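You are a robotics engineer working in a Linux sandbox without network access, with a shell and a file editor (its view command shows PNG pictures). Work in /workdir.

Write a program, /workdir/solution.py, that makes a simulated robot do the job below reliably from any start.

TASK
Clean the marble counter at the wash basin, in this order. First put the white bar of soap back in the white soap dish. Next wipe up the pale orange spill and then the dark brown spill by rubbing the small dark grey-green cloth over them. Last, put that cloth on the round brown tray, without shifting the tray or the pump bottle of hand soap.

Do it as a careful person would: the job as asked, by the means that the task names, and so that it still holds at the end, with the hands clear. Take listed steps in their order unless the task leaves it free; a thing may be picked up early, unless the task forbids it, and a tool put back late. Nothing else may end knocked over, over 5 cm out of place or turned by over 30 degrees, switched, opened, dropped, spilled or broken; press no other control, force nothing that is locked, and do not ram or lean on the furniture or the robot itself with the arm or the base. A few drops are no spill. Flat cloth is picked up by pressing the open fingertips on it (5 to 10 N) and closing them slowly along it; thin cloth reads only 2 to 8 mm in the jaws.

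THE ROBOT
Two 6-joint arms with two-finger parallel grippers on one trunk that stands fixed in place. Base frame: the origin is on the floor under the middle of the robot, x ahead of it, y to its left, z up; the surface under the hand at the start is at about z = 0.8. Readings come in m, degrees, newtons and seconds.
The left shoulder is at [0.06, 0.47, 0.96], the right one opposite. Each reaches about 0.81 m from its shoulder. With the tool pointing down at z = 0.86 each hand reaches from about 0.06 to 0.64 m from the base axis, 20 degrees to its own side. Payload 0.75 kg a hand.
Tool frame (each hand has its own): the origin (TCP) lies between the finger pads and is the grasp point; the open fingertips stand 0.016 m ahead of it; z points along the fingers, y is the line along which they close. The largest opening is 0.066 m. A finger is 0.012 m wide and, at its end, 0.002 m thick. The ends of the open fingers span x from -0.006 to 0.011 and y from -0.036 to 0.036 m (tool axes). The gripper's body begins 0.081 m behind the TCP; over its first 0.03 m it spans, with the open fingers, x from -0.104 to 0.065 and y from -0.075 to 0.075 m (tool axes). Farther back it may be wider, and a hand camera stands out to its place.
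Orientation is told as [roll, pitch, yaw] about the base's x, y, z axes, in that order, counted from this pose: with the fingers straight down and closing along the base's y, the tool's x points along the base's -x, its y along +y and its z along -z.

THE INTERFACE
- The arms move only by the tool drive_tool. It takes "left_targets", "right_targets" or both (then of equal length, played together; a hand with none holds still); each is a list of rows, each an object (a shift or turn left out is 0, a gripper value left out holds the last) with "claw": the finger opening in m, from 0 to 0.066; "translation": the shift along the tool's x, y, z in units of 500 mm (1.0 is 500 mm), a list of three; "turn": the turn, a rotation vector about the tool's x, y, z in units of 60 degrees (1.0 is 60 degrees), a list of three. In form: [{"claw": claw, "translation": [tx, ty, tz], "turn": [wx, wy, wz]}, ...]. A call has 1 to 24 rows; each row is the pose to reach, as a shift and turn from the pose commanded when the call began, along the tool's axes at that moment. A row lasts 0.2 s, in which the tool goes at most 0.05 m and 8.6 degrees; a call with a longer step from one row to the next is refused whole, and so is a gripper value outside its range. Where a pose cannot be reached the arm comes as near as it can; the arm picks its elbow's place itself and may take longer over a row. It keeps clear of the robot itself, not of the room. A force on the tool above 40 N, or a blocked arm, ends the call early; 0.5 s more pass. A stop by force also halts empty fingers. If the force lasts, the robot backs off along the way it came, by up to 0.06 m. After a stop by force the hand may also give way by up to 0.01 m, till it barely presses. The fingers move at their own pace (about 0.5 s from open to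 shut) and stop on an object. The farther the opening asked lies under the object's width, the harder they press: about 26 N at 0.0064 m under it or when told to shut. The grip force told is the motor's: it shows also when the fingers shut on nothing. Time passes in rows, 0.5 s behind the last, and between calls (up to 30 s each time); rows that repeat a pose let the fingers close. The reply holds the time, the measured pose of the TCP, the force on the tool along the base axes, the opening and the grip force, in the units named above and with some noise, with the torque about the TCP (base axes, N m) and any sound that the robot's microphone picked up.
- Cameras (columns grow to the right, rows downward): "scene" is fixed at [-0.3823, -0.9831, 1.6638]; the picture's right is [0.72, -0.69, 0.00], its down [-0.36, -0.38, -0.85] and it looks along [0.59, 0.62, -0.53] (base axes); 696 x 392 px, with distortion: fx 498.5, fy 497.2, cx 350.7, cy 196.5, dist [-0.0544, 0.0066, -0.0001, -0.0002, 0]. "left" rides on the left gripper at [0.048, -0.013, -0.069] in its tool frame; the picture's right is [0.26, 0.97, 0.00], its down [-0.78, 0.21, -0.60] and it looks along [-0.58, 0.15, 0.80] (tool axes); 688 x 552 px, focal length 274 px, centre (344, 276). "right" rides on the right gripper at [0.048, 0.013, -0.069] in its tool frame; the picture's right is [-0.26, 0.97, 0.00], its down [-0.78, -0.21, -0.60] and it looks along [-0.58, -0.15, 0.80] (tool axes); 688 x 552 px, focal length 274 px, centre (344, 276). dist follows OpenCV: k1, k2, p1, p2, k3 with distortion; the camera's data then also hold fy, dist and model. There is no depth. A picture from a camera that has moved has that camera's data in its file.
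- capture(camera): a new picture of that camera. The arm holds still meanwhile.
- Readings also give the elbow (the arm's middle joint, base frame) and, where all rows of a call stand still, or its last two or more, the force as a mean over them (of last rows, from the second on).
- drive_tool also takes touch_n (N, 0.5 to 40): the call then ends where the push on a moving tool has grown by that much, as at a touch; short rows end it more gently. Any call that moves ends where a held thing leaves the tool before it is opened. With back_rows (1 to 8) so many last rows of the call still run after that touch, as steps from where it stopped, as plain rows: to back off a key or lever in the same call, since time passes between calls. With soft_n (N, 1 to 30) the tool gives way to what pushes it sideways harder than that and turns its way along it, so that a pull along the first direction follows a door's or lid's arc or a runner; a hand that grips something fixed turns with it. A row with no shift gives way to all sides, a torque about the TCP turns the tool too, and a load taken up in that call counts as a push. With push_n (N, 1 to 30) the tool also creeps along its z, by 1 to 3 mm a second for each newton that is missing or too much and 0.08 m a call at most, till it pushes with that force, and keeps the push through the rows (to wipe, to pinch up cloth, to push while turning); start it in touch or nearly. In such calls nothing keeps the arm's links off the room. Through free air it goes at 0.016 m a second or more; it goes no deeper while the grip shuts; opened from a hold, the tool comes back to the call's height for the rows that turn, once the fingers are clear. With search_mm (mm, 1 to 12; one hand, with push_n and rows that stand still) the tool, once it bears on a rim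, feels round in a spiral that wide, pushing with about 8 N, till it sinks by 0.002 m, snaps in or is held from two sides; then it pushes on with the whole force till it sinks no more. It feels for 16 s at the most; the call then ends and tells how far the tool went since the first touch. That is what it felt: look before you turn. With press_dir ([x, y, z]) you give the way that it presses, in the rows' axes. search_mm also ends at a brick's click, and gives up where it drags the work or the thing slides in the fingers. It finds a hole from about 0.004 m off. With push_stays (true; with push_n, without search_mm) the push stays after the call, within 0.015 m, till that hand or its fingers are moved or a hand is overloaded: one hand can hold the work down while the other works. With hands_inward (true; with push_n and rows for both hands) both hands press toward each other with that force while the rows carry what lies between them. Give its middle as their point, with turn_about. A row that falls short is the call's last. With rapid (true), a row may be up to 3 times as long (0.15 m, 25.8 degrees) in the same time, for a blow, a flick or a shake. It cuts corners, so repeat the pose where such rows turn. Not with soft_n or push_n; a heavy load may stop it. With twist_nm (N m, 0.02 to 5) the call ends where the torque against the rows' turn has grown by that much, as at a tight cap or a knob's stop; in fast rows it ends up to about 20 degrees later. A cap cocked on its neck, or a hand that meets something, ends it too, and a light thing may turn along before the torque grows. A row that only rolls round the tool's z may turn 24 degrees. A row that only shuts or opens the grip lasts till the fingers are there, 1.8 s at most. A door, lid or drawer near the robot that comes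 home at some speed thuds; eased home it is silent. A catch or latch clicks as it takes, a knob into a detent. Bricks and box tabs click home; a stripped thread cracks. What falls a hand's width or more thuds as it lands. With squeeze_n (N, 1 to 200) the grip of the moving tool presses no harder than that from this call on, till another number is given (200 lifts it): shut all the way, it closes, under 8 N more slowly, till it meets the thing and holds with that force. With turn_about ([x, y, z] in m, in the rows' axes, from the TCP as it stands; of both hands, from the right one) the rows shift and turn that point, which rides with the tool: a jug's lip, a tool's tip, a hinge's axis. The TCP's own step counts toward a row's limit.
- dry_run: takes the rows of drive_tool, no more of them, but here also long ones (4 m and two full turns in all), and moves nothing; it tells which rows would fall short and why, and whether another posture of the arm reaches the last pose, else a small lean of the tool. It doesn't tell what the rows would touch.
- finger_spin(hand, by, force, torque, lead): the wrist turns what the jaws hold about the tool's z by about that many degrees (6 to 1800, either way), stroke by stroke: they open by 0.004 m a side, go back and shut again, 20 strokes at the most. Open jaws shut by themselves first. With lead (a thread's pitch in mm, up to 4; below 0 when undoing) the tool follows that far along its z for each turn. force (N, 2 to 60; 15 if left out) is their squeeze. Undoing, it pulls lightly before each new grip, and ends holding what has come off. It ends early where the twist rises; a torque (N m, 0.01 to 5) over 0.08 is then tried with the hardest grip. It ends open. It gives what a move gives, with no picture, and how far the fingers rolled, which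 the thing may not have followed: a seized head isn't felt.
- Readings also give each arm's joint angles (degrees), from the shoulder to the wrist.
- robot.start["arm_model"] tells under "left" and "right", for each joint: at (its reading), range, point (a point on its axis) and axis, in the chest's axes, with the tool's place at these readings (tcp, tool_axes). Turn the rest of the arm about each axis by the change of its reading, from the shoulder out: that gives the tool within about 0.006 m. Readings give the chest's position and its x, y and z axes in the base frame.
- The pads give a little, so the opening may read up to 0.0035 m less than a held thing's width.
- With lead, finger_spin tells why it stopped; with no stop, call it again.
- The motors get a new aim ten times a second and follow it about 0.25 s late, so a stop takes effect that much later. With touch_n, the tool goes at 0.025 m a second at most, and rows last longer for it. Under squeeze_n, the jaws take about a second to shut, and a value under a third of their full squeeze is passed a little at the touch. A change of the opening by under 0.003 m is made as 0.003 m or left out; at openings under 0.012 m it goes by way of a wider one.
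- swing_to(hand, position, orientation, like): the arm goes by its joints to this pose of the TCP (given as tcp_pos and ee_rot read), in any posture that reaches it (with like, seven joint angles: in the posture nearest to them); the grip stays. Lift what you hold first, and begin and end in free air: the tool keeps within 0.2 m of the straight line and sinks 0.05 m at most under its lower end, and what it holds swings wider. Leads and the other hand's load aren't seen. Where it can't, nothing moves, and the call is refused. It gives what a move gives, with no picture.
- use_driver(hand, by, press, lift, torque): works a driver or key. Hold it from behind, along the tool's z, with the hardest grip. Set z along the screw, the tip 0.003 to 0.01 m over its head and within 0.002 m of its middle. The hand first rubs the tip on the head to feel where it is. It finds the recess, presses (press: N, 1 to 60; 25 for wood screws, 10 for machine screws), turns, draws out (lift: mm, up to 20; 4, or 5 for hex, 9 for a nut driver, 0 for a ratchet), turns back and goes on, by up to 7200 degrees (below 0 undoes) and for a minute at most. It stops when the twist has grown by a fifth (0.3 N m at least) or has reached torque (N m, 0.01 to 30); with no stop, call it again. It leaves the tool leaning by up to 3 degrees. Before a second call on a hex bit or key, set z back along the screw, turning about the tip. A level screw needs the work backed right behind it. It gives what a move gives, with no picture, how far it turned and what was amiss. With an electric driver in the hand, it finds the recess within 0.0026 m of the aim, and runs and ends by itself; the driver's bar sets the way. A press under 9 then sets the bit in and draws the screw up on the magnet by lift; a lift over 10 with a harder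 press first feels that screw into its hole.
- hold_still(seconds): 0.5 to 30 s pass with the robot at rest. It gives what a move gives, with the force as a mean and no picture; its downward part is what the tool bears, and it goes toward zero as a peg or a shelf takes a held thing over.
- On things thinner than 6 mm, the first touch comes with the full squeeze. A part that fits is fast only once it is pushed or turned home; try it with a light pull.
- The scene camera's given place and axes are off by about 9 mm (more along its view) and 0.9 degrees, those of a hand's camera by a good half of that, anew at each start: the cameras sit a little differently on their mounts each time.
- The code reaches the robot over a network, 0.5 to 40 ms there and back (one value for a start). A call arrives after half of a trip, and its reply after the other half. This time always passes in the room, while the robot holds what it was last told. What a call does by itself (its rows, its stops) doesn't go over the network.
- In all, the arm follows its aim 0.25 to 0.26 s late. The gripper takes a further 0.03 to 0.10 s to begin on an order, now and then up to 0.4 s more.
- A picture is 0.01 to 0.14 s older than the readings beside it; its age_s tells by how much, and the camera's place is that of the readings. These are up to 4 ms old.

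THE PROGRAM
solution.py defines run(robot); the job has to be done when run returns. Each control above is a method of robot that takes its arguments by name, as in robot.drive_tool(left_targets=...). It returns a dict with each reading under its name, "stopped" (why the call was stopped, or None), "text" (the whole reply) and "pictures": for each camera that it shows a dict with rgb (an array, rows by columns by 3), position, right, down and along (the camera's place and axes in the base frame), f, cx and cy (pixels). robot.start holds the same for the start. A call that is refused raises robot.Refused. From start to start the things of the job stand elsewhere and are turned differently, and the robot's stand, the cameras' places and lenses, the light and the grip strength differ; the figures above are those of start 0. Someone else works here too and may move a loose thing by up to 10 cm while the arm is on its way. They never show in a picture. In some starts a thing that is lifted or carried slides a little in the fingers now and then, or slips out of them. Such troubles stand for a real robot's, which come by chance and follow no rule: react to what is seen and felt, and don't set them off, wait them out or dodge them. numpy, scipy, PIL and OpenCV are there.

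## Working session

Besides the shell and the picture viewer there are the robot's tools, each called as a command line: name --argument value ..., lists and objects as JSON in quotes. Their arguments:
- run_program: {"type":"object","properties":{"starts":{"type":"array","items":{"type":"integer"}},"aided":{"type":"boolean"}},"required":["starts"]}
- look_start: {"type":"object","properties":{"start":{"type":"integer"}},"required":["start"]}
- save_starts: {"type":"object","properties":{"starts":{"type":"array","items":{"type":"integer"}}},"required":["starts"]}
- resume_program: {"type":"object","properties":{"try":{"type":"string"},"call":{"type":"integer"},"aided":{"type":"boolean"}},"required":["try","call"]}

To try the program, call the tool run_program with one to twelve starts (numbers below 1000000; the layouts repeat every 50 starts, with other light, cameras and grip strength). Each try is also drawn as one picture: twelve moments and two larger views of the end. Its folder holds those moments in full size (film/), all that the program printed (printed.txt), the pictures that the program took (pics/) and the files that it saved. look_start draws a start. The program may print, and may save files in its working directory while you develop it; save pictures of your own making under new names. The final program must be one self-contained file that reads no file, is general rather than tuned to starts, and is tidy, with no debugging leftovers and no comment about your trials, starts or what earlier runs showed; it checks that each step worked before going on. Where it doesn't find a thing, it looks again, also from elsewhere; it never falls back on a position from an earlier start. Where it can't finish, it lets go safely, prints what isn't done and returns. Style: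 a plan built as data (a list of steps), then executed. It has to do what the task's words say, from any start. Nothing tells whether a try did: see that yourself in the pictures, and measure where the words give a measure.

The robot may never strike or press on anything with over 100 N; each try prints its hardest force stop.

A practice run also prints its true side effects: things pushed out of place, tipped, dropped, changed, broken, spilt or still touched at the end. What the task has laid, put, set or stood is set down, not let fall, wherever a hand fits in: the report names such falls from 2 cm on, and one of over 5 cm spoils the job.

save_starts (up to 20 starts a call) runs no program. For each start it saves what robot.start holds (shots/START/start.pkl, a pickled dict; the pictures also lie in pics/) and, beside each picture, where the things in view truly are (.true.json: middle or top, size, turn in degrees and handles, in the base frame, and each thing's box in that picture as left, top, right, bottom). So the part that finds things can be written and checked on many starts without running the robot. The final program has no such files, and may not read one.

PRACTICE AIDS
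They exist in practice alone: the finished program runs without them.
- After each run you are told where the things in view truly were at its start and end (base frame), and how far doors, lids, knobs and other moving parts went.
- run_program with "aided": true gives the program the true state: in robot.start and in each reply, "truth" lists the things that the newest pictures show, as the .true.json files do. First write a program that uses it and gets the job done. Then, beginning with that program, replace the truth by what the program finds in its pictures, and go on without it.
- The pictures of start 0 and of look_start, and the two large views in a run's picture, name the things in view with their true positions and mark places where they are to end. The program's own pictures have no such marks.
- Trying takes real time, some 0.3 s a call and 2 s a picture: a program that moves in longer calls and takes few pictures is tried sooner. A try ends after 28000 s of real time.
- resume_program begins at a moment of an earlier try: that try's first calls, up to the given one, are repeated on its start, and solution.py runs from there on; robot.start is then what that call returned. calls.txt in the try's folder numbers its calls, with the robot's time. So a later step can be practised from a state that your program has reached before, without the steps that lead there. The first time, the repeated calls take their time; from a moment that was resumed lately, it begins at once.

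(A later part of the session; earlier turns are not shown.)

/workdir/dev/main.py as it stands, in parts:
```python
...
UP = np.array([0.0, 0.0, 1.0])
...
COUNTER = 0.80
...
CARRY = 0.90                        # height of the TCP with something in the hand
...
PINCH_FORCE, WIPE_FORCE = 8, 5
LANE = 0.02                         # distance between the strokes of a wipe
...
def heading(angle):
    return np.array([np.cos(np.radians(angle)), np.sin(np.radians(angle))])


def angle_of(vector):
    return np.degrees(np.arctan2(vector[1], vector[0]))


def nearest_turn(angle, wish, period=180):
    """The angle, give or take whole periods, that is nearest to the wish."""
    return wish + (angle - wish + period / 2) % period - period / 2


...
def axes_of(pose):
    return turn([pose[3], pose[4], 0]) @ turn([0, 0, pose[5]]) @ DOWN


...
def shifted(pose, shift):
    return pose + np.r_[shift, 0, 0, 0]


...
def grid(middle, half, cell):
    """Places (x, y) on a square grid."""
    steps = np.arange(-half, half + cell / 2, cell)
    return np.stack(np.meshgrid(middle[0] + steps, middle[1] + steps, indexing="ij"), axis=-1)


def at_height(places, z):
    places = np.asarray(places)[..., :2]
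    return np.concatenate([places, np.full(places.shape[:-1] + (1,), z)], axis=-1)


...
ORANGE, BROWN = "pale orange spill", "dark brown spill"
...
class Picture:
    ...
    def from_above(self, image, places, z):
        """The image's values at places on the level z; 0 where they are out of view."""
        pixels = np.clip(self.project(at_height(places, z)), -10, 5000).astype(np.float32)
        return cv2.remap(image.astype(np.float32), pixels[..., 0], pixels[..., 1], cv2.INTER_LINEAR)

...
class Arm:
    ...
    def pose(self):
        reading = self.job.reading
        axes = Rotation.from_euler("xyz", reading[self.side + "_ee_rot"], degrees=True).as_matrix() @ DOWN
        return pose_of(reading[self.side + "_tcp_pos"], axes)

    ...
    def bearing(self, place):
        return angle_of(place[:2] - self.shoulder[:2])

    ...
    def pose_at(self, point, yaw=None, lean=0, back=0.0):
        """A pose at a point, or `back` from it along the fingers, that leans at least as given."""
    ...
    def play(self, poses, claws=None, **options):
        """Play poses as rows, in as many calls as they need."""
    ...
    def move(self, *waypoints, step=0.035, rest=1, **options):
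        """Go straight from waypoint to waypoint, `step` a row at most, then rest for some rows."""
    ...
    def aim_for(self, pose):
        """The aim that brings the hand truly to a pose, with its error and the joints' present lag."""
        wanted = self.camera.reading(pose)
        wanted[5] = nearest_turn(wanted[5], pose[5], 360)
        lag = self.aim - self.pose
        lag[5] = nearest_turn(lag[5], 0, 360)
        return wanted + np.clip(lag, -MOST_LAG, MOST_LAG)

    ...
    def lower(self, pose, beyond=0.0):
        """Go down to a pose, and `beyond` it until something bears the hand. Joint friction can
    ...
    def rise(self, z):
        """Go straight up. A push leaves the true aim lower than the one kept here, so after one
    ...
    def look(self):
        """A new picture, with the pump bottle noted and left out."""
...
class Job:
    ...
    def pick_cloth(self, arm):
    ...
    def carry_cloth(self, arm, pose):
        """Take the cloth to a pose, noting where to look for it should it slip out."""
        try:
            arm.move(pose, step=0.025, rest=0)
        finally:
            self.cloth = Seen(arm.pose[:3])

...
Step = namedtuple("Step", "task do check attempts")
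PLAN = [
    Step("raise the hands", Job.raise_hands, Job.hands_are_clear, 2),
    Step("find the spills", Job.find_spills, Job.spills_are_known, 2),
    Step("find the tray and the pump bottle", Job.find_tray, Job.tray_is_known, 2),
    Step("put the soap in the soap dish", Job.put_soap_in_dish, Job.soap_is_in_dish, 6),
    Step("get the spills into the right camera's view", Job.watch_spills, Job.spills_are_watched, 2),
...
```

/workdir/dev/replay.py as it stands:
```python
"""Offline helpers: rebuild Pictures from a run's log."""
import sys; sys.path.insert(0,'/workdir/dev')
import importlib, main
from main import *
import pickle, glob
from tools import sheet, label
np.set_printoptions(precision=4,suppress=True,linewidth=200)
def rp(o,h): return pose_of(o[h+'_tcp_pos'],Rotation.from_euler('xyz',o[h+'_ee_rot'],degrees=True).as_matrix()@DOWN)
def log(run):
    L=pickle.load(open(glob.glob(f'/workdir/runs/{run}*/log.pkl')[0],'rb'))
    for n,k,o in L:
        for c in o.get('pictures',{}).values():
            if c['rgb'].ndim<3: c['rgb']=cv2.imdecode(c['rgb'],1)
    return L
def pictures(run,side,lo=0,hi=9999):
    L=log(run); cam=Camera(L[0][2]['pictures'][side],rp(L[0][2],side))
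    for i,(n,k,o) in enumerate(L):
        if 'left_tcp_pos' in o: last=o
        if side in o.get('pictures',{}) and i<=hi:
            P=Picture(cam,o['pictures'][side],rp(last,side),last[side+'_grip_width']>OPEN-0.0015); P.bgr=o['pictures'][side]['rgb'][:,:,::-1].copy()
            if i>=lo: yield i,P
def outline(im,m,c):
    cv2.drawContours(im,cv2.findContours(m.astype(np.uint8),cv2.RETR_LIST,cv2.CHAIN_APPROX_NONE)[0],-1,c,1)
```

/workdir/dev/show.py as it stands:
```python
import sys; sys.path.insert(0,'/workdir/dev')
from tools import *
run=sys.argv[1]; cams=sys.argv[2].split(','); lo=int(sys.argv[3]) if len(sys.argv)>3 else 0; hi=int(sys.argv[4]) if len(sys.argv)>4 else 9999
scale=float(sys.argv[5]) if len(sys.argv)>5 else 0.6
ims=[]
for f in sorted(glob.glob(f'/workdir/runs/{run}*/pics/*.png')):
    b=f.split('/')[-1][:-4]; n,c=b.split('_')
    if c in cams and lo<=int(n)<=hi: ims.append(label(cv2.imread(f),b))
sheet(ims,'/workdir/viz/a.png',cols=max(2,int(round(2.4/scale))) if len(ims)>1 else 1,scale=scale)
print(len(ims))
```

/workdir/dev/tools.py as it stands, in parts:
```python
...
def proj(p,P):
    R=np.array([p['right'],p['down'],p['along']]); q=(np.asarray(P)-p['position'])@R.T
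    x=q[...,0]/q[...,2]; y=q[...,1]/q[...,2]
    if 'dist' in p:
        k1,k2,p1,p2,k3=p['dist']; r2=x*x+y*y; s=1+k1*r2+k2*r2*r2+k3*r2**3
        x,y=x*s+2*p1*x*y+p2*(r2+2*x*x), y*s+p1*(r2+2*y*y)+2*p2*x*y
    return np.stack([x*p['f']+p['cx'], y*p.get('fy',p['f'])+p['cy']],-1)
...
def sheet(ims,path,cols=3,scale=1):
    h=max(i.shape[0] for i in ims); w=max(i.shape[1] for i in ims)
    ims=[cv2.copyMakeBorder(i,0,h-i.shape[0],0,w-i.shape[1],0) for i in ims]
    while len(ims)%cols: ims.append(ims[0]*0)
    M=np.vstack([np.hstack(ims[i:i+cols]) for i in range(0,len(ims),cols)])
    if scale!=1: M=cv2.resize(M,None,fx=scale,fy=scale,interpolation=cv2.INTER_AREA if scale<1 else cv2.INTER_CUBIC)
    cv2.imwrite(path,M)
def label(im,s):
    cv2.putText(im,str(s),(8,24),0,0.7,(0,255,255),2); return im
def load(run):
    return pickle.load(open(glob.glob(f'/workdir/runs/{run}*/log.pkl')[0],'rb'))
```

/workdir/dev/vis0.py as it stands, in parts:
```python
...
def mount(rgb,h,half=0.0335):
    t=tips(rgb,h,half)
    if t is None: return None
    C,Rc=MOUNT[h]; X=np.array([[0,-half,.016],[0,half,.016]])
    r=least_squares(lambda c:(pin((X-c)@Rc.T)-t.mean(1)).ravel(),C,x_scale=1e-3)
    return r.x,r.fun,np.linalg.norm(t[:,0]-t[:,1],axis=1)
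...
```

```bash
cd /workdir; cat > dev/o.sh <<'EOF'
#!/bin/sh
# usage: o.sh RUN from to   -- compact log
awk -v a=$2 -v b=$3 '/^  #/{n=substr($1,2)+0} n>=a&&n<=b' /workdir/runs/$1*/out.txt | grep -v 'capture\|find_bottle' | sed -e 's/ mount.*//' -e 's/stopped in row.*changed by as much.*/TOUCH/' -e 's/  */ /g' -e 's/, / /g' -e "s/'//g" | cut -c1-190
EOF
chmod +x dev/o.sh; dev/o.sh 007 12 99; python dev/show.py 007 right,left 20 999 0.5
```

```text
 #12 t14.5 drive r 7 [0.3784 -0.4692 1.0908] [0.6 14.5 0.6] F [-16.1 1.4 -10.5] w 0.066 
 find_solid dish [ 0.5655 -0.5111 0.824 ] 105.9 err [0. 0. 0. 0. 0. 0.]
 find_solid soap [ 0.365 -0.5572 0.815 ] 47.8 err [0. 0. 0. 0. 0. 0.]
 #14 t18.4 drive r 15 [0.5684 -0.5106 0.9982] [0.1 -0.1 -74.1] F [2.9 -0.3 5.5] w 0.066 
 find_solid dish [ 0.5594 -0.5214 0.824 ] 106.9 err [ 0.9 0.9 1.5 -0.1 -0. -0.1]
 #16 t19.7 drive r 3 [0.5572 -0.5205 0.9092] [-0.8 0.0 -72.1] F [19.5 -1.4 2.1] w 0.066 
 find_solid dish [ 0.5559 -0.5248 0.824 ] 104.8 err [ 1.4 0.9 1.4 -0.4 0.4 -1. ]
 #18 t23.8 drive r 17 [0.367 -0.5588 0.9856] [3.1 0.9 -130.9] F [1.1 -1.1 7.7] w 0.066 
 find_solid soap [ 0.359 -0.5645 0.815 ] 47.1 err [ 0.9 0.3 1.9 -0.3 0.6 -1.3]
 #20 t25.2 drive r 3 [0.36 -0.5637 0.9036] [1.4 0.3 -130.8] F [2.1 0.0 7.7] w 0.066 
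 find_solid soap [ 0.3573 -0.5678 0.815 ] 45.8 err [ 0.9 0.3 1.8 -0.6 0.7 -1.5]
 #22 t26.4 drive r 2 [0.3584 -0.5656 0.8657] [0.9 0.7 -132.0] F [1.7 -0.5 6.5] w 0.066 
 find_solid soap [ 0.3568 -0.5688 0.815 ] 46.4 err [ 0.8 0.1 1.8 -0.9 1. -1.8]
 #24 t27.4 drive r 2 [0.357 -0.5702 0.8539] [0.8 1.0 -132.1] F [2.9 0.7 6.8] w 0.066 
 #25 t29.1 drive r 6 {touch_n: 6} [0.357 -0.5692 0.8258] [0.8 1.4 -132.0] F [3.3 -0.5 6.6] w 0.066 
 #26 t30.4 drive r 3 [0.3567 -0.5692 0.8253] [0.8 1.4 -132.0] F [0.5 -0.1 6.6] w 0.0536 
 #27 t31.6 drive r 3 [0.3507 -0.5676 0.8881] [-1.4 0.6 -131.9] F [0.0 0.7 -11.3] w 0.0536 
 #28 t34.1 drive r 10 [0.4514 -0.5108 0.9012] [0.3 0.6 -75.6] F [-16.5 1.3 -3.0] w 0.0536 
 held_soap [-0.0029 -0.0009 0.0132] 0.84
 find_solid dish [ 0.5551 -0.5285 0.824 ] 103.7 err [ 0.8 0.2 1.6 -1.1 1.1 -1.2]
 #30 t35.8 drive r 5 [0.5525 -0.5229 0.9008] [1.9 0.9 -74.8] F [-20.5 3.1 -2.8] w 0.0536 
 #31 t36.9 drive r 3 [0.5595 -0.5256 0.8759] [2.6 0.7 -74.7] F [4.4 -0.2 4.7] w 0.0536 
 #32 t38.1 drive r 3 [0.5557 -0.526 0.855] [2.5 0.5 -74.7] F [5.0 -0.2 5.8] w 0.0536 
 #33 t39.8 drive r 6 {touch_n: 6} [0.5547 -0.526 0.8351] [2.0 0.6 -74.5] F [1.8 -0.6 -0.9] w 0.0536 TOUCH
 #34 t41.1 drive r 3 [0.5526 -0.5256 0.8352] [1.5 0.8 -74.5] F [1.9 0.0 -1.3] w 0.0627 
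 #35 t42.4 drive r 4 [0.55 -0.5251 0.9145] [-0.2 1.7 -74.3] F [-1.4 0.9 -8.5] w 0.0627 
 #36 t43.5 drive r 3 [0.551 -0.5258 0.9185] [-0.3 1.5 -74.2] F [-4.4 1.1 -7.0] w 0.0655 
 #38 t45.3 drive r 6 [0.5312 -0.5239 1.0817] [0.2 1.3 -74.1] F [-6.2 1.3 -9.4] w 0.0655 
 #40 t50.1 drive r 21 [0.2364 -0.1572 1.0952] [-0.8 -35.1 60.5] F [4.1 3.1 7.5] w 0.0655 
 find_spill pale orange spill [0.3129 0.0671 0.8 ] 0.0 757 err [ 0.8 0.2 1.6 -1.1 1.1 -1.2]
 find_spill dark brown spill [0.4317 0.1227 0.8 ] 0.0 955 err [ 0.8 0.2 1.6 -1.1 1.1 -1.2]
 #42 t51.6 drive l 4 [0.3828 0.4722 1.0836] [-1.3 15.7 -0.1] F [17.0 0.3 5.2] w 0.066 
 find_cloth [0.6986 0.456 0.812 ] 0.0 2495 err [-1.2 0.9 -0.1 0.2 -0. -0. ]
 #44 t54.3 drive l 10 [0.6175 0.4582 0.9917] [-1.3 -27.0 -0.7] F [2.6 0.7 6.6] w 0.066 
 find_cloth [0.6965 0.4637 0.812 ] 0.0 2548 err [-1.2 0.9 -1. 0.2 -0. -0. ]
 #46 t55.5 drive l 3 [0.6442 0.4595 0.9111] [-0.9 -25.1 -1.8] F [-19.4 -0.1 1.5] w 0.066 
 find_cloth [0.6995 0.466 0.812 ] 0.0 2580 err [-1.3 0.8 -1.2 0.2 -0. -0.2]
 #48 t56.9 drive l 4 [0.6926 0.4657 0.8629] [-0.8 -25.7 -1.9] F [-23.8 -1.0 -0.1] w 0.066 
 #49 t58.4 drive l 8 {touch_n: 6} [0.6939 0.4654 0.8527] [-0.8 -25.6 -2.0] F [3.5 0.8 -1.6] w 0.066 TOUCH
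 #50 t59.4 drive l 6 {touch_n: 9} [0.6932 0.4648 0.8518] [-1.1 -25.6 -1.8] F [1.0 -0.3 -1.0] w 0.066 TOUCH
 #51 t61.1 drive l 6 {touch_n: 12} [0.6955 0.4652 0.8398] [-1.1 -26.6 -1.8] F [4.8 -1.0 4.6] w 0.066 
 #52 t63.2 drive l 8 {push_n: 8} [0.6992 0.4653 0.8289] [-1.1 -27.7 -1.7] F [2.1 0.4 11.9] w 0.066 
 #53 t68.7 drive l 16 {push_n: 8} [0.7019 0.4653 0.8281] [-1.0 -28.4 -1.7] F [-5.9 0.1 10.9] w 0.0159 
 #54 t70.0 drive l 4 [0.6889 0.4656 0.8501] [-1.2 -23.3 -1.9] F [-0.8 -0.2 -8.7] w 0.0153 
 #55 t71.2 drive l 3 [0.6903 0.466 0.9006] [-1.2 -23.3 -1.9] F [0.0 0.3 -8.0] w 0.0153 
 #56 t72.0 swing l 0 [0.6943 0.4691 0.8917] [-0.3 -25.1 -1.8] F [7.0 1.4 4.0] w 0.0153 
 #57 t77.1 drive l 23 [0.2612 0.1017 0.8953] [0.7 -0.3 26.3] F [-6.7 14.1 -0.5] w 0.0151 
 #58 t78.2 drive l 3 [0.2634 0.0922 0.8552] [-1.8 -0.2 26.3] F [1.8 -2.0 4.8] w 0.0151 
 #59 t79.7 drive l 5 {touch_n: 6} [0.2625 0.0947 0.834] [-1.8 -0.8 26.1] F [1.6 -2.2 8.8] w 0.0151 
 #60 t81.0 drive l 4 {push_n: 5} [0.2625 0.0949 0.8329] [-2.0 -0.8 26.1] F [1.9 -2.9 10.6] w 0.0151 
 #61 t86.3 drive l 24 {push_n: 5} [0.314 0.04 0.8301] [-2.4 -0.9 26.3] F [8.4 -16.7 11.5] w 0.0151 
 #62 t91.7 drive l 24 {push_n: 5} [0.3522 0.0299 0.8305] [-1.9 -0.9 26.1] F [-9.2 17.0 8.7] w 0.0151 
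 #63 t96.8 drive l 23 {push_n: 5} [0.3208 0.1201 0.8296] [-2.6 -1.0 26.0] F [8.5 -15.6 10.4] w 0.0151 
 #64 t98.1 drive l 4 [0.3147 0.1298 0.8773] [0.9 -0.4 26.0] F [-0.4 -0.7 -9.3] w 0.0151 
 #65 t98.8 swing l 0 [0.3149 0.1301 0.8786] [0.9 -0.4 26.0] F [1.1 -1.5 -9.1] w 0.0151 
 #66 t99.9 drive l 3 [0.2658 0.1542 0.8856] [2.2 -0.1 26.8] F [8.9 -12.8 -3.3] w 0.0151 
 stains []
 #68 t101.5 drive l 5 [0.369 0.1579 0.8955] [0.8 0.0 26.8] F [-11.6 11.3 -1.1] w 0.0151 
 #69 t102.6 drive l 3 [0.3767 0.1522 0.8558] [-1.9 -0.6 26.2] F [0.8 -2.3 5.6] w 0.0151 
 #70 t104.2 drive l 5 {touch_n: 6} [0.375 0.155 0.8336] [-1.8 -0.6 25.9] F [1.1 -2.4 7.3] w 0.0151 
 #71 t105.5 drive l 4 {push_n: 5} [0.3752 0.1544 0.8317] [-2.0 -0.7 25.9] F [1.9 -3.1 9.8] w 0.0151 
 #72 t110.8 drive l 24 {push_n: 5} [0.4274 0.0987 0.8297] [-2.5 -0.8 25.6] F [12.6 -16.1 10.5] w 0.0151 
 #73 t116.1 drive l 24 {push_n: 5} [0.4691 0.0927 0.8302] [-1.8 -0.8 26.0] F [-14.4 16.8 9.2] w 0.0151 
 #74 t121.2 drive l 23 {push_n: 5} [0.4382 0.1818 0.8298] [-2.4 -0.8 25.7] F [12.4 -12.9 9.9] w 0.0151 
 #75 t122.5 drive l 4 [0.4329 0.1916 0.873] [0.8 0.9 26.0] F [-0.1 -0.4 -8.0] w 0.0151 
 #76 t123.4 drive l 2 [0.4334 0.1909 0.9006] [0.9 0.9 26.0] F [0.5 -0.1 -9.4] w 0.0151 
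 #77 t124.2 swing l 0 [0.4364 0.1889 0.8923] [-0.8 0.0 26.0] F [6.7 -5.1 2.6] w 0.0151 
 #78 t125.3 drive l 3 [0.3825 0.2169 0.8826] [2.0 0.9 26.8] F [14.4 -10.5 -2.7] w 0.0151 
 stains []
 #80 t127.0 drive r 5 [0.2441 -0.3097 1.0928] [-0.2 -21.9 39.7] F [7.3 9.1 5.7] w 0.0655 
 find_solid tray [ 0.3698 -0.2174 0.824 ] -0.7 err [ 0.8 0.2 1.6 -1. 1. -1. ]
 #82 t128.7 drive r 5 [0.3416 -0.2683 1.0955] [-0.3 -0.4 35.1] F [-11.8 -8.5 -10.7] w 0.0655 
 find_solid tray [ 0.3737 -0.2152 0.824 ] 0.4 err [ 0.8 0.2 1.6 -1. 1. -0.7]
15
```

View /workdir/viz/a.png

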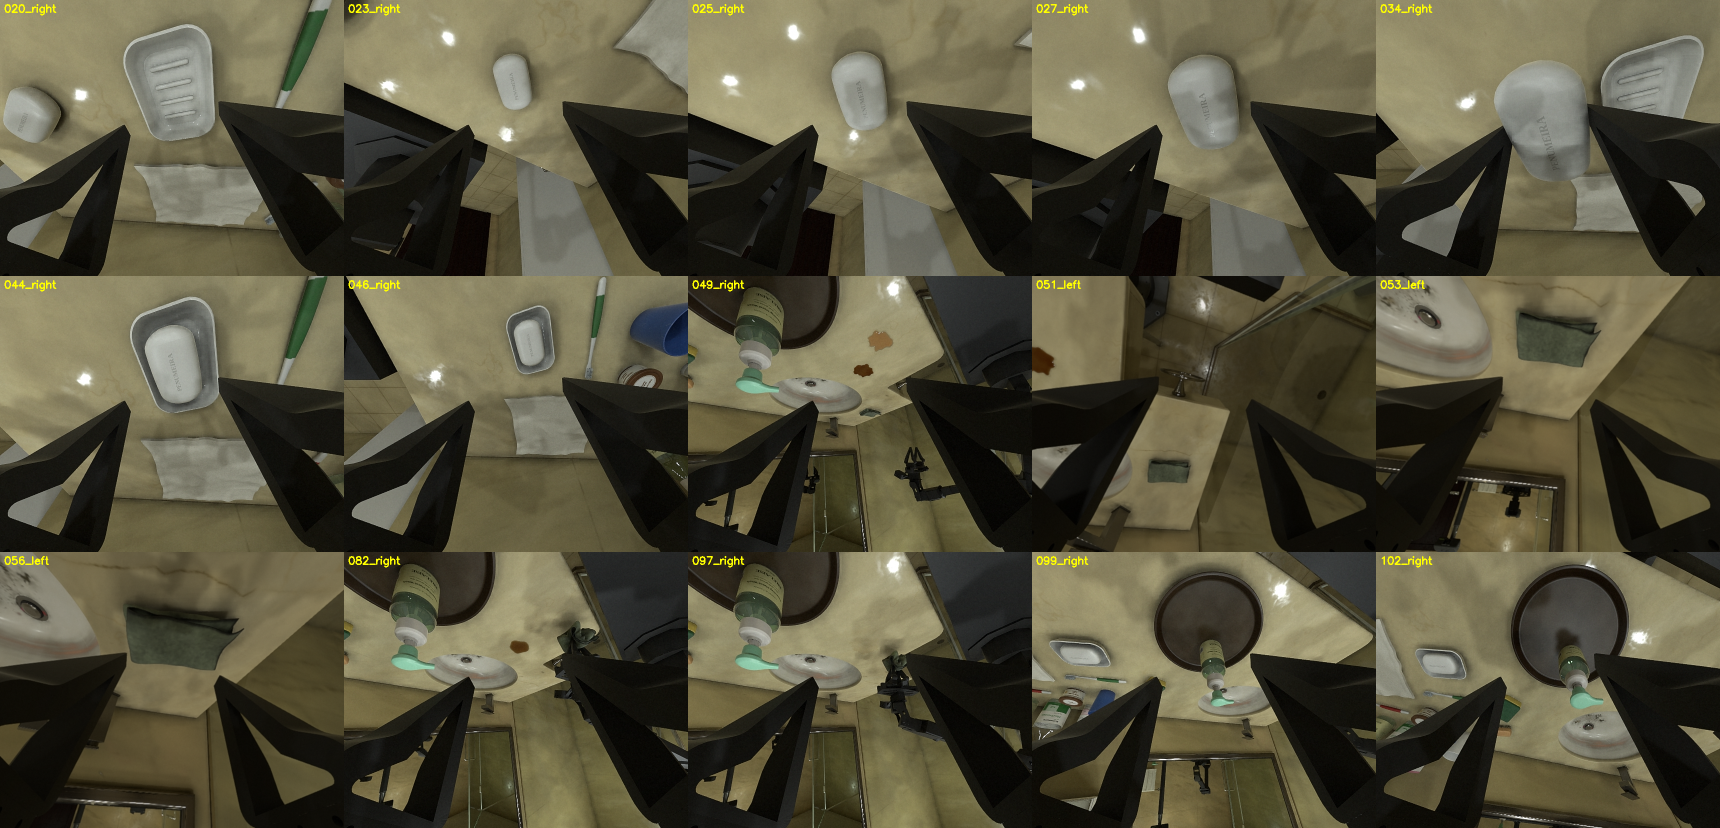

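```bash
cd /workdir; /tmp/py - <<'EOF'
from replay import *
ims=[];ims2=[]
for i,P in pictures('007','right',41,79):
    ims.append(label(cv2.resize(P.bgr[70:270,280:560],None,fx=2,fy=2,interpolation=cv2.INTER_CUBIC),i))
    pl=grid((0.38,0.1),0.14,0.0007)
    t=P.from_above(P.red-P.blue,pl,COUNTER)
    ims2.append(cv2.applyColorMap(np.clip(t*600+80,0,255).astype(np.uint8),cv2.COLORMAP_TURBO))
sheet(ims+ims2,'viz/a.png',3)
EOF
ls runs/007_start0/film | head -20
```

```text
00_0s.png
01_12s.png
02_24s.png
03_29s.png
04_41s.png
05_56s.png
06_69s.png
07_86s.png
08_97s.png
09_103s.png
10_121s.png
11_129s.png
```

View /workdir/viz/a.png

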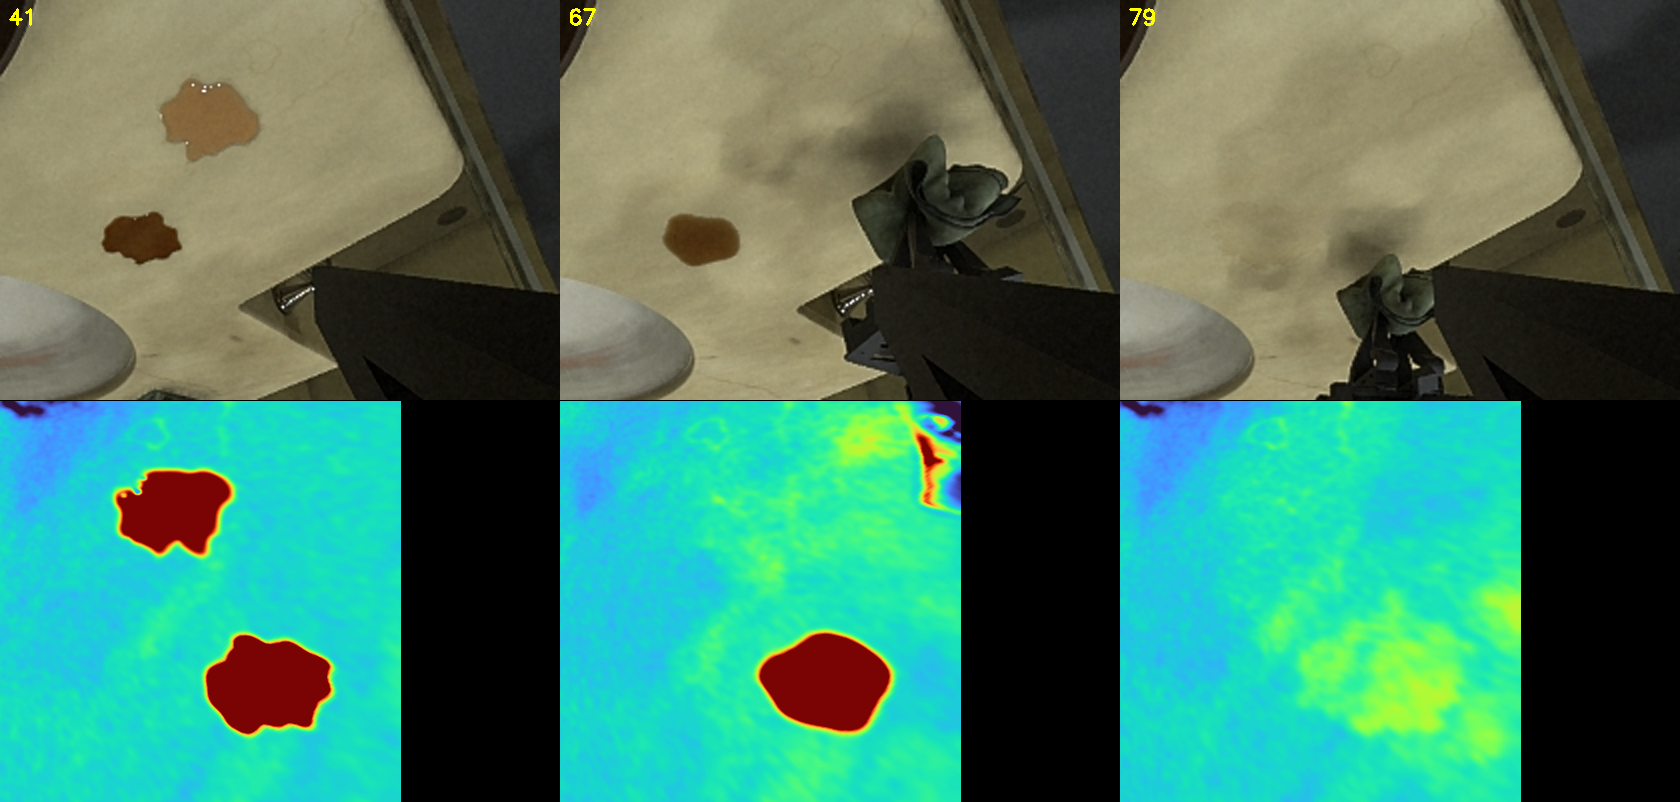

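View /workdir/runs/007_start0/film.png

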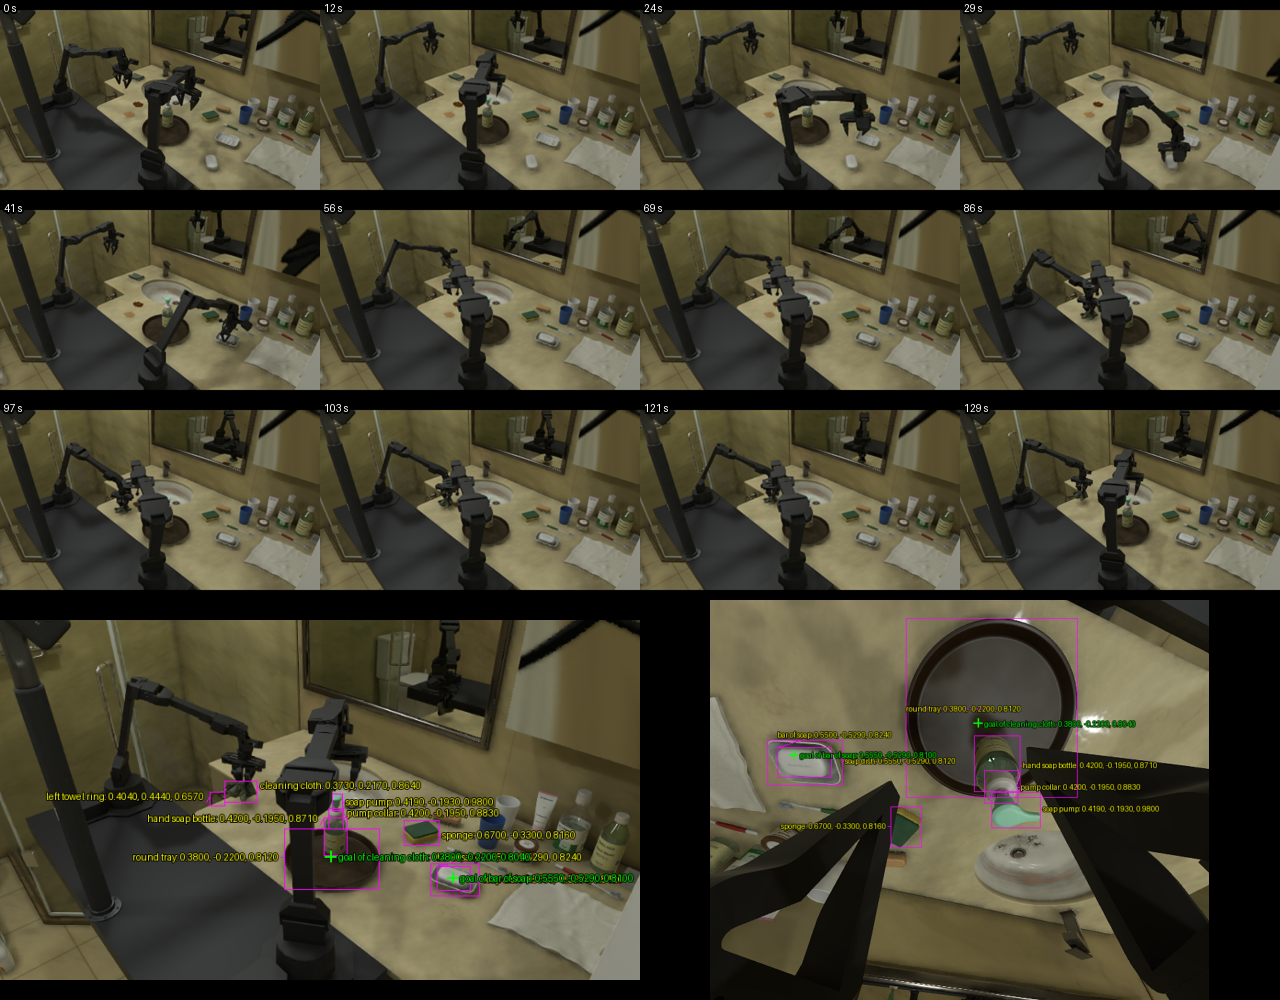

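```bash
cd /workdir; ls runs/004_start1/pics/*.png | xargs -n1 basename | tr '\n' ' '; cut -c1-170 runs/004_start1/out.txt | head -40; python dev/show.py 004 right,scene 0 999 0.6; sed -n 75,90p runs/007_start0/calls.txt | cut -c1-150
```

```text
029_left.png 031_left.png 034_left.png 037_left.png 040_left.png 041_scene.png 1
75 122.5 s drive_tool
76 123.4 s drive_tool
77 124.2 s swing_to
78 125.3 s drive_tool
79 125.4 s capture
80 127.0 s drive_tool
81 127.0 s capture
82 128.7 s drive_tool
83 128.7 s capturecut: runs/004_start1/out.txt: No such file or directory
```

View /workdir/viz/a.png

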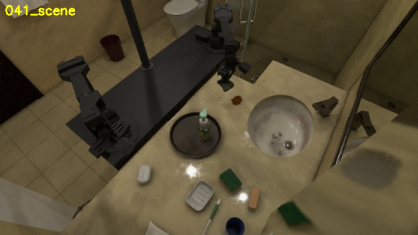

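```bash
cd /workdir; cat > dev/wrap.py <<'EOF'


import pickle as _pickle, time as _time, os as _os, glob as _glob
_OUT = open('out.txt', 'w')
def say(*a): _print(*a, file=_OUT, flush=True)
np.set_printoptions(precision=4, suppress=True, linewidth=220)
class _Proxy:
    def __init__(s, r):
        s._r = r; s.start = r.start; s.Refused = r.Refused; s.old = []
        if 'RESUME' in globals():
            s.old = _pickle.load(open(_glob.glob(f'/workdir/runs/{RESUME[0]}*/log.pkl')[0], 'rb'))[:RESUME[1] + 1]
            for n, k, o in s.old:
                for c in o.get('pictures', {}).values(): c['rgb'] = cv2.imdecode(c['rgb'], 1)
            s.start = s.old[0][2]
        s.log = [('start', {}, s.start)]
    def __getattr__(s, name):
        def f(**kw):
            n = len(s.log)
            if n < len(s.old):
                assert s.old[n][0] == name, (n, name, s.old[n][0]); o = s.old[n][2]
            else:
                try: o = getattr(s._r, name)(**kw)
                except s.Refused as e: say('  REFUSED', name, e); raise
            s.log.append((name, kw, o))
            if name == 'capture': say(f'  #{n} capture', kw['camera'])
            elif 'left_tcp_pos' in o:
                h = kw.get('hand') or ('left' if 'left_targets' in kw else 'right')
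                opt = {k: v for k, v in kw.items() if k.endswith('_n')}
                extra = [l for l in o['text'].split('\n') if 'sound' in l or 'short' in l or 'heard' in l]
                say(f'  #{n} t{o["time"]}', name[:5], h[0], len(kw.get(h + '_targets', [])), opt or '', o[h + '_tcp_pos'], o[h + '_ee_rot'], 'F', o[h + '_contact_force'], 'w', o[h + '_grip_width'], o['stopped'] or '', *extra)
            return o
        return f
def _trace(name):
    g = globals()[name]
    def f(picture, *a, **k):
        t = _time.process_time(); r = g(picture, *a, **k)
        x = (list(a) + list(k.values()) + [0])[0]; tag = x.name if hasattr(x, 'name') else (x if isinstance(x, str) else '')
        if isinstance(r, Seen): say('     ', name, tag, r.at, round(float(r.yaw), 1), '' if r.cells is None else len(r.cells), 'err', np.r_[picture.camera.error[:5], picture.camera.error[5] * 1e3].round(1), 'mount', ((picture.camera.place - picture.camera.given_place) * 1e3).round(1), 'cpu %.1f' % (_time.process_time() - t))
        elif isinstance(r, tuple): say('     ', name, *[np.round(x, 4) if np.size(x) < 8 else np.shape(x) for x in r])
        elif r is not None or name not in ('find_bottle',): say('     ', name, tag, r if r is None or np.size(r) < 8 else np.shape(r))
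        return r
    globals()[name] = f
for _n in ('find_solid', 'find_bottle', 'find_spill', 'find_cloth', 'held_soap', 'soap_in_dish', 'stains'):
    if _n in globals(): _trace(_n)
_print = print
def print(*a, **k):
    _print(*a, **k); say('>>>', *a)
_run = run
def run(robot):
    p = _Proxy(robot)
    try: _run(p)
    finally:
        for n, k, o in p.log:
            for c in o.get('pictures', {}).values(): c['rgb'] = cv2.imencode('.png', c['rgb'])[1]
        _pickle.dump(p.log, open('log.pkl', 'wb'))
EOF
cat > /tmp/x.py <<'EOF'

RESUME = ('007', 56)
def _wipe(self, name):
    arm = self.left
    yaw = angle_of(self.spills[BROWN].at - self.spills[ORANGE].at)
    yaw = nearest_turn(yaw, arm.bearing(self.spills[name].at))
    axes = np.array([heading(yaw), heading(yaw + 90)])
    low, high = (self.dirty[name] @ axes.T).min(0), (self.dirty[name] @ axes.T).max(0)
    lanes = np.linspace(low[0], high[0], int(np.ceil((high[0] - low[0]) / LANE)) + 1)
    ends = (high[1] + 0.02, low[1] - 0.02)
    path = [np.array([lane, end]) @ axes for lane in lanes for end in ends] + [np.array([lanes[-1], ends[0]]) @ axes]
    if not arm.load: self.pick_cloth(arm)
    for rep in range(1 if name == ORANGE else 3):
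        start = arm.pose_at(at_height(path[0], COUNTER + 0.032), yaw)
        self.carry_cloth(arm, np.r_[start[:2], CARRY, start[3:]])
        if name == ORANGE: self.right.look()
        arm.move(arm.aim_for(shifted(start, 0.02 * UP)), step=0.02, rest=0)
        arm.lower(start)
        arm.play([arm.aim] * 4, push_n=WIPE_FORCE)
        if name == ORANGE:
            for k in range(1, len(path), 2):
                arm.move(*[np.r_[place, arm.aim[2:]] for place in path[k:k + 2]], step=0.018, push_n=WIPE_FORCE); self.right.look()
        else: arm.move(*[np.r_[place, arm.aim[2:]] for place in path[1:]], step=0.018, push_n=WIPE_FORCE)
        arm.rise(CARRY)
        aside = self.spills[name].at[:2] + 0.11 * axes[1]
        self.carry_cloth(arm, arm.pose_at(at_height(aside, CARRY), yaw))
        self.right.look()
PLAN[5:] = [Step('o', partial(_wipe, name=ORANGE), lambda j: True, 1), Step('b', partial(_wipe, name=BROWN), lambda j: True, 1)]
PARK = Step('p', lambda j: 0, lambda j: True, 1)
EOF
cat dev/main.py /tmp/x.py dev/wrap.py > solution.py
```

```text
(no output)
```

resume_program --try "007_start0" --call 56

```text
start 0: the program ran to its end; ended at 180 s after 55 calls; force stops 0; side effects: cloth is still touched; picture: runs/008_start0/film.png
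truly, at the start (base frame, m): bar of soap middle [0.355, -0.57, 0.815], turned 46.0 degrees; soap dish top [0.556, -0.529, 0.81], turned -75.0 degrees; cleaning cloth middle [0.694, 0.461, 0.81], its own corners [[0.642, 0.517, 0.818], [0.648, 0.525, 0.822], [0.726, 0.52, 0.803], [0.723, 0.514, 0.801]], 18% lying open; round tray top [0.38, -0.22, 0.804], turned -90.0 degrees; soap pump middle [0.419, -0.193, 0.98], slid to -0.0 (shut 0.0, open 0.012); pump collar middle [0.42, -0.195, 0.883], turned -90.0 degrees; hand soap bottle middle [0.42, -0.195, 0.871], turned -90.0 degrees; round tray middle [0.38, -0.22, 0.812], turned -90.0 degrees; soap dish middle [0.556, -0.529, 0.812], turned -75.0 degrees; sponge middle [0.67, -0.33, 0.816]; top drawer unit drawer middle [0.382, -0.462, 0.657], slid to 0.0 (shut 0.0, open 0.333); toothbrush middle [0.69, -0.52, 0.808], turned -82.0 degrees; nail brush middle [0.8, -0.34, 0.817], turned -75.0 degrees; plastic cup middle [0.79, -0.5, 0.85], turned -90.0 degrees
truly, at the end (base frame, m): bar of soap middle [0.55, -0.529, 0.824], turned 106.0 degrees; soap dish top [0.555, -0.529, 0.81], turned -75.0 degrees; cleaning cloth middle [0.377, 0.217, 0.865], its own corners [[0.32, 0.237, 0.873], [0.329, 0.255, 0.876], [0.386, 0.242, 0.83], [0.382, 0.237, 0.832]], 9% lying open; round tray top [0.38, -0.22, 0.804], turned -90.0 degrees; soap pump middle [0.419, -0.193, 0.98], slid to -0.0 (shut 0.0, open 0.012); pump collar middle [0.42, -0.195, 0.883], turned -90.0 degrees; hand soap bottle middle [0.42, -0.195, 0.871], turned -90.0 degrees; left towel ring middle [0.404, 0.444, 0.657], turned to 0.0 degrees (shut 0.0, open 90.0); round tray middle [0.38, -0.22, 0.812], turned -90.0 degrees
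truly, parts that move: soap pump slides from 0 (shut) to 12 (open) mm: -0 at the start, -0 to -0 on the way, -0 at the end; top drawer unit drawer slides from 0 (shut) to 333 (open) mm: 0 at the start, 0 to 0 on the way, 0 at the end; left towel ring turns from 0 (shut) to 90 (open) degrees: 0 at the start, 0 to 0 on the way, 0 at the end; tap lever turns from 0 (shut) to 25 (open) degrees: -0 at the start, -0 to -0 on the way, -0 at the end; tap temperature swivel turns from -40 (shut) to 40 (open) degrees: 14 at the start, 14 to 14 on the way, 14 at the end; pop-up waste slides from 0 (shut) to 11 (open) mm: -0 at the start, -0 to -0 on the way, -0 at the end
The job is done.
```

```bash
cd /workdir; cat > /tmp/sp.py <<'EOF'
from replay import *
ims=[];ims2=[]
for i,P in pictures(sys.argv[1],'right',int(sys.argv[2]),int(sys.argv[3])):
    pl=grid((0.38,0.1),0.15,0.001)
    im=np.dstack([P.from_above(P.bgr[...,c],pl,COUNTER) for c in range(3)]).astype(np.uint8)
    t=P.from_above(P.red-P.blue,pl,COUNTER)
    ims.append(np.vstack([label(im,i),cv2.applyColorMap(np.clip(t*600+80,0,255).astype(np.uint8),cv2.COLORMAP_TURBO)]))
sheet(ims,'viz/a.png',6,0.9)
EOF
/tmp/py /tmp/sp.py 008 41 999
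```

```text
(no output)
```

View /workdir/viz/a.png

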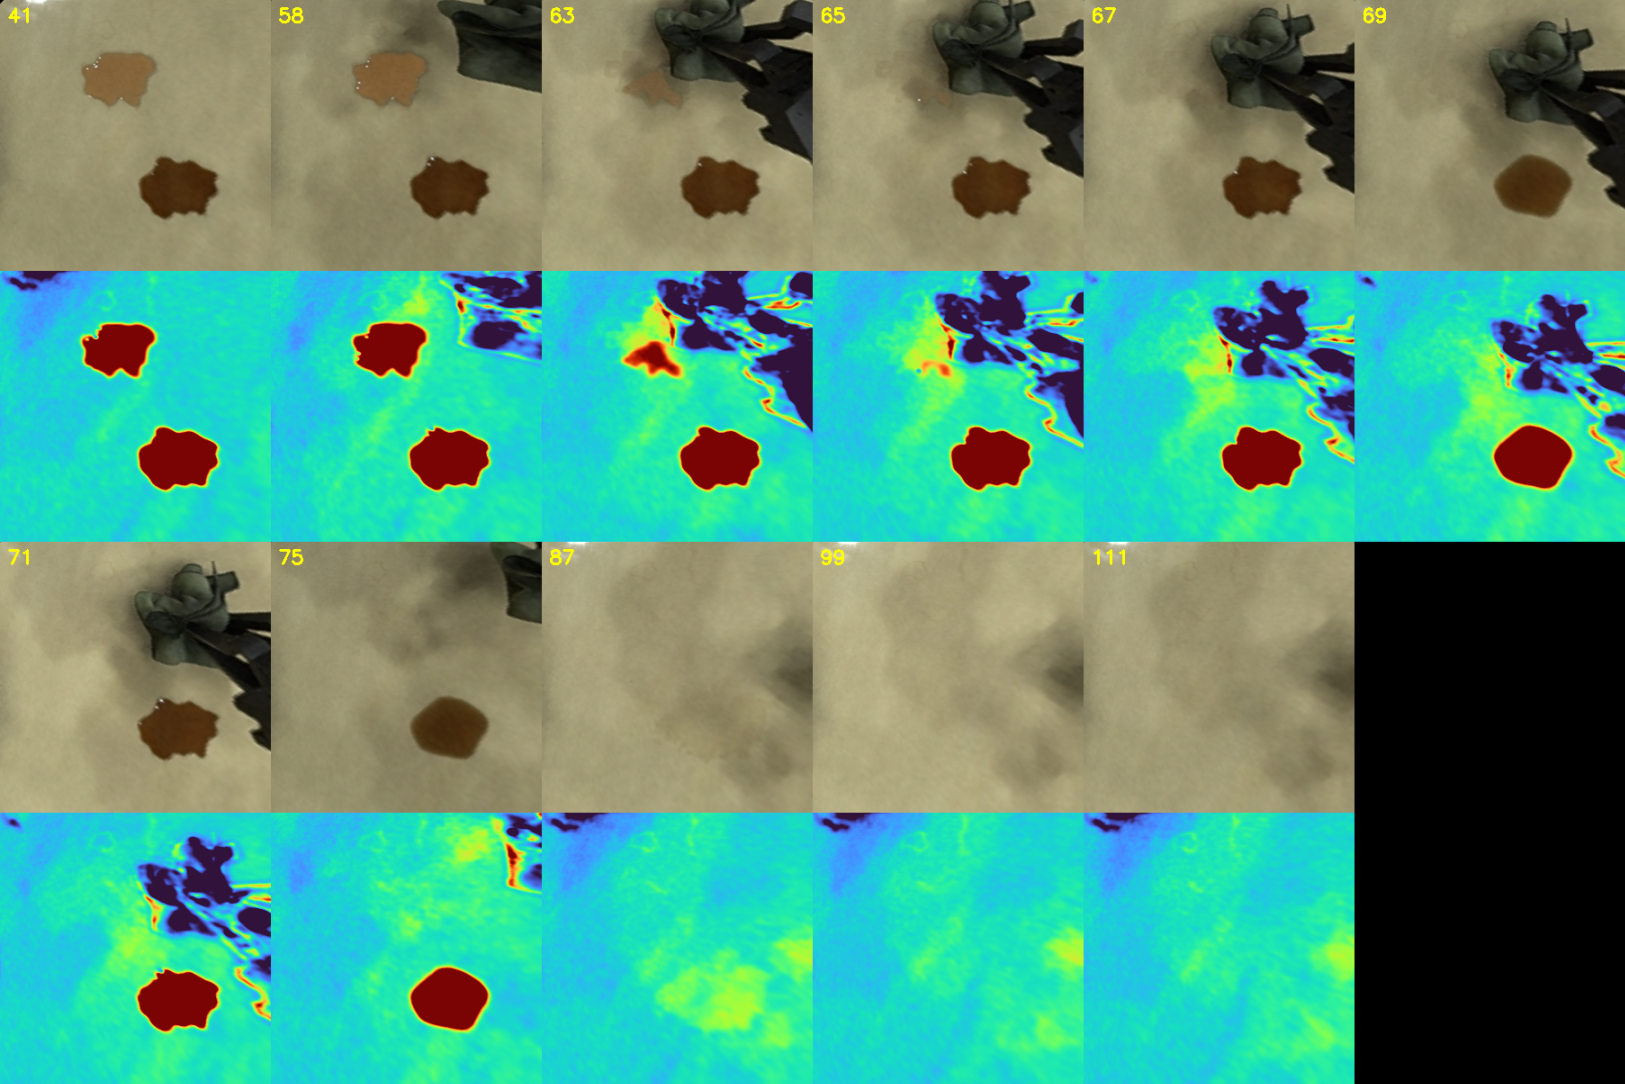

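```bash
cd /workdir; /tmp/py - <<'EOF'
from replay import *
from tools import proj
import json
ims=[]
for s,h in((1,'left'),(1,'right'),(5,'left'),(12,'right'),(7,'left'),(15,'left')):
    d=pickle.load(open(f'shots/{s}/start.pkl','rb')); p=d['pictures']['scene']; pose=rp(d,h)
    im=p['rgb'][:,:,::-1].copy(); c=proj(p,pose[:3]+[0,0,.08]).astype(int)
    k=4; x0,y0=max(c[0]-65,0),max(c[1]-60,0)
    crop=cv2.resize(im[y0:y0+120,x0:x0+130],None,fx=k,fy=k,interpolation=cv2.INTER_CUBIC)
    crop=(255*(crop/255.)**0.6).astype(np.uint8)
    for z in(-0.081,):
        P=np.array([[-.104,-.075,z],[-.104,.075,z],[.065,.075,z],[.065,-.075,z]])@axes_of(pose).T+pose[:3]
        cv2.polylines(crop,[((proj(p,P)-[x0,y0])*k).astype(np.int32)],True,(0,255,0),1)
    cv2.circle(crop,tuple(((proj(p,pose[:3])-[x0,y0])*k).astype(int)),3,(0,0,255),-1)
    ims.append(label(crop,f'{s}{h}'))
sheet(ims,'viz/a.png',3)
EOF
```

```text
(no output)
```

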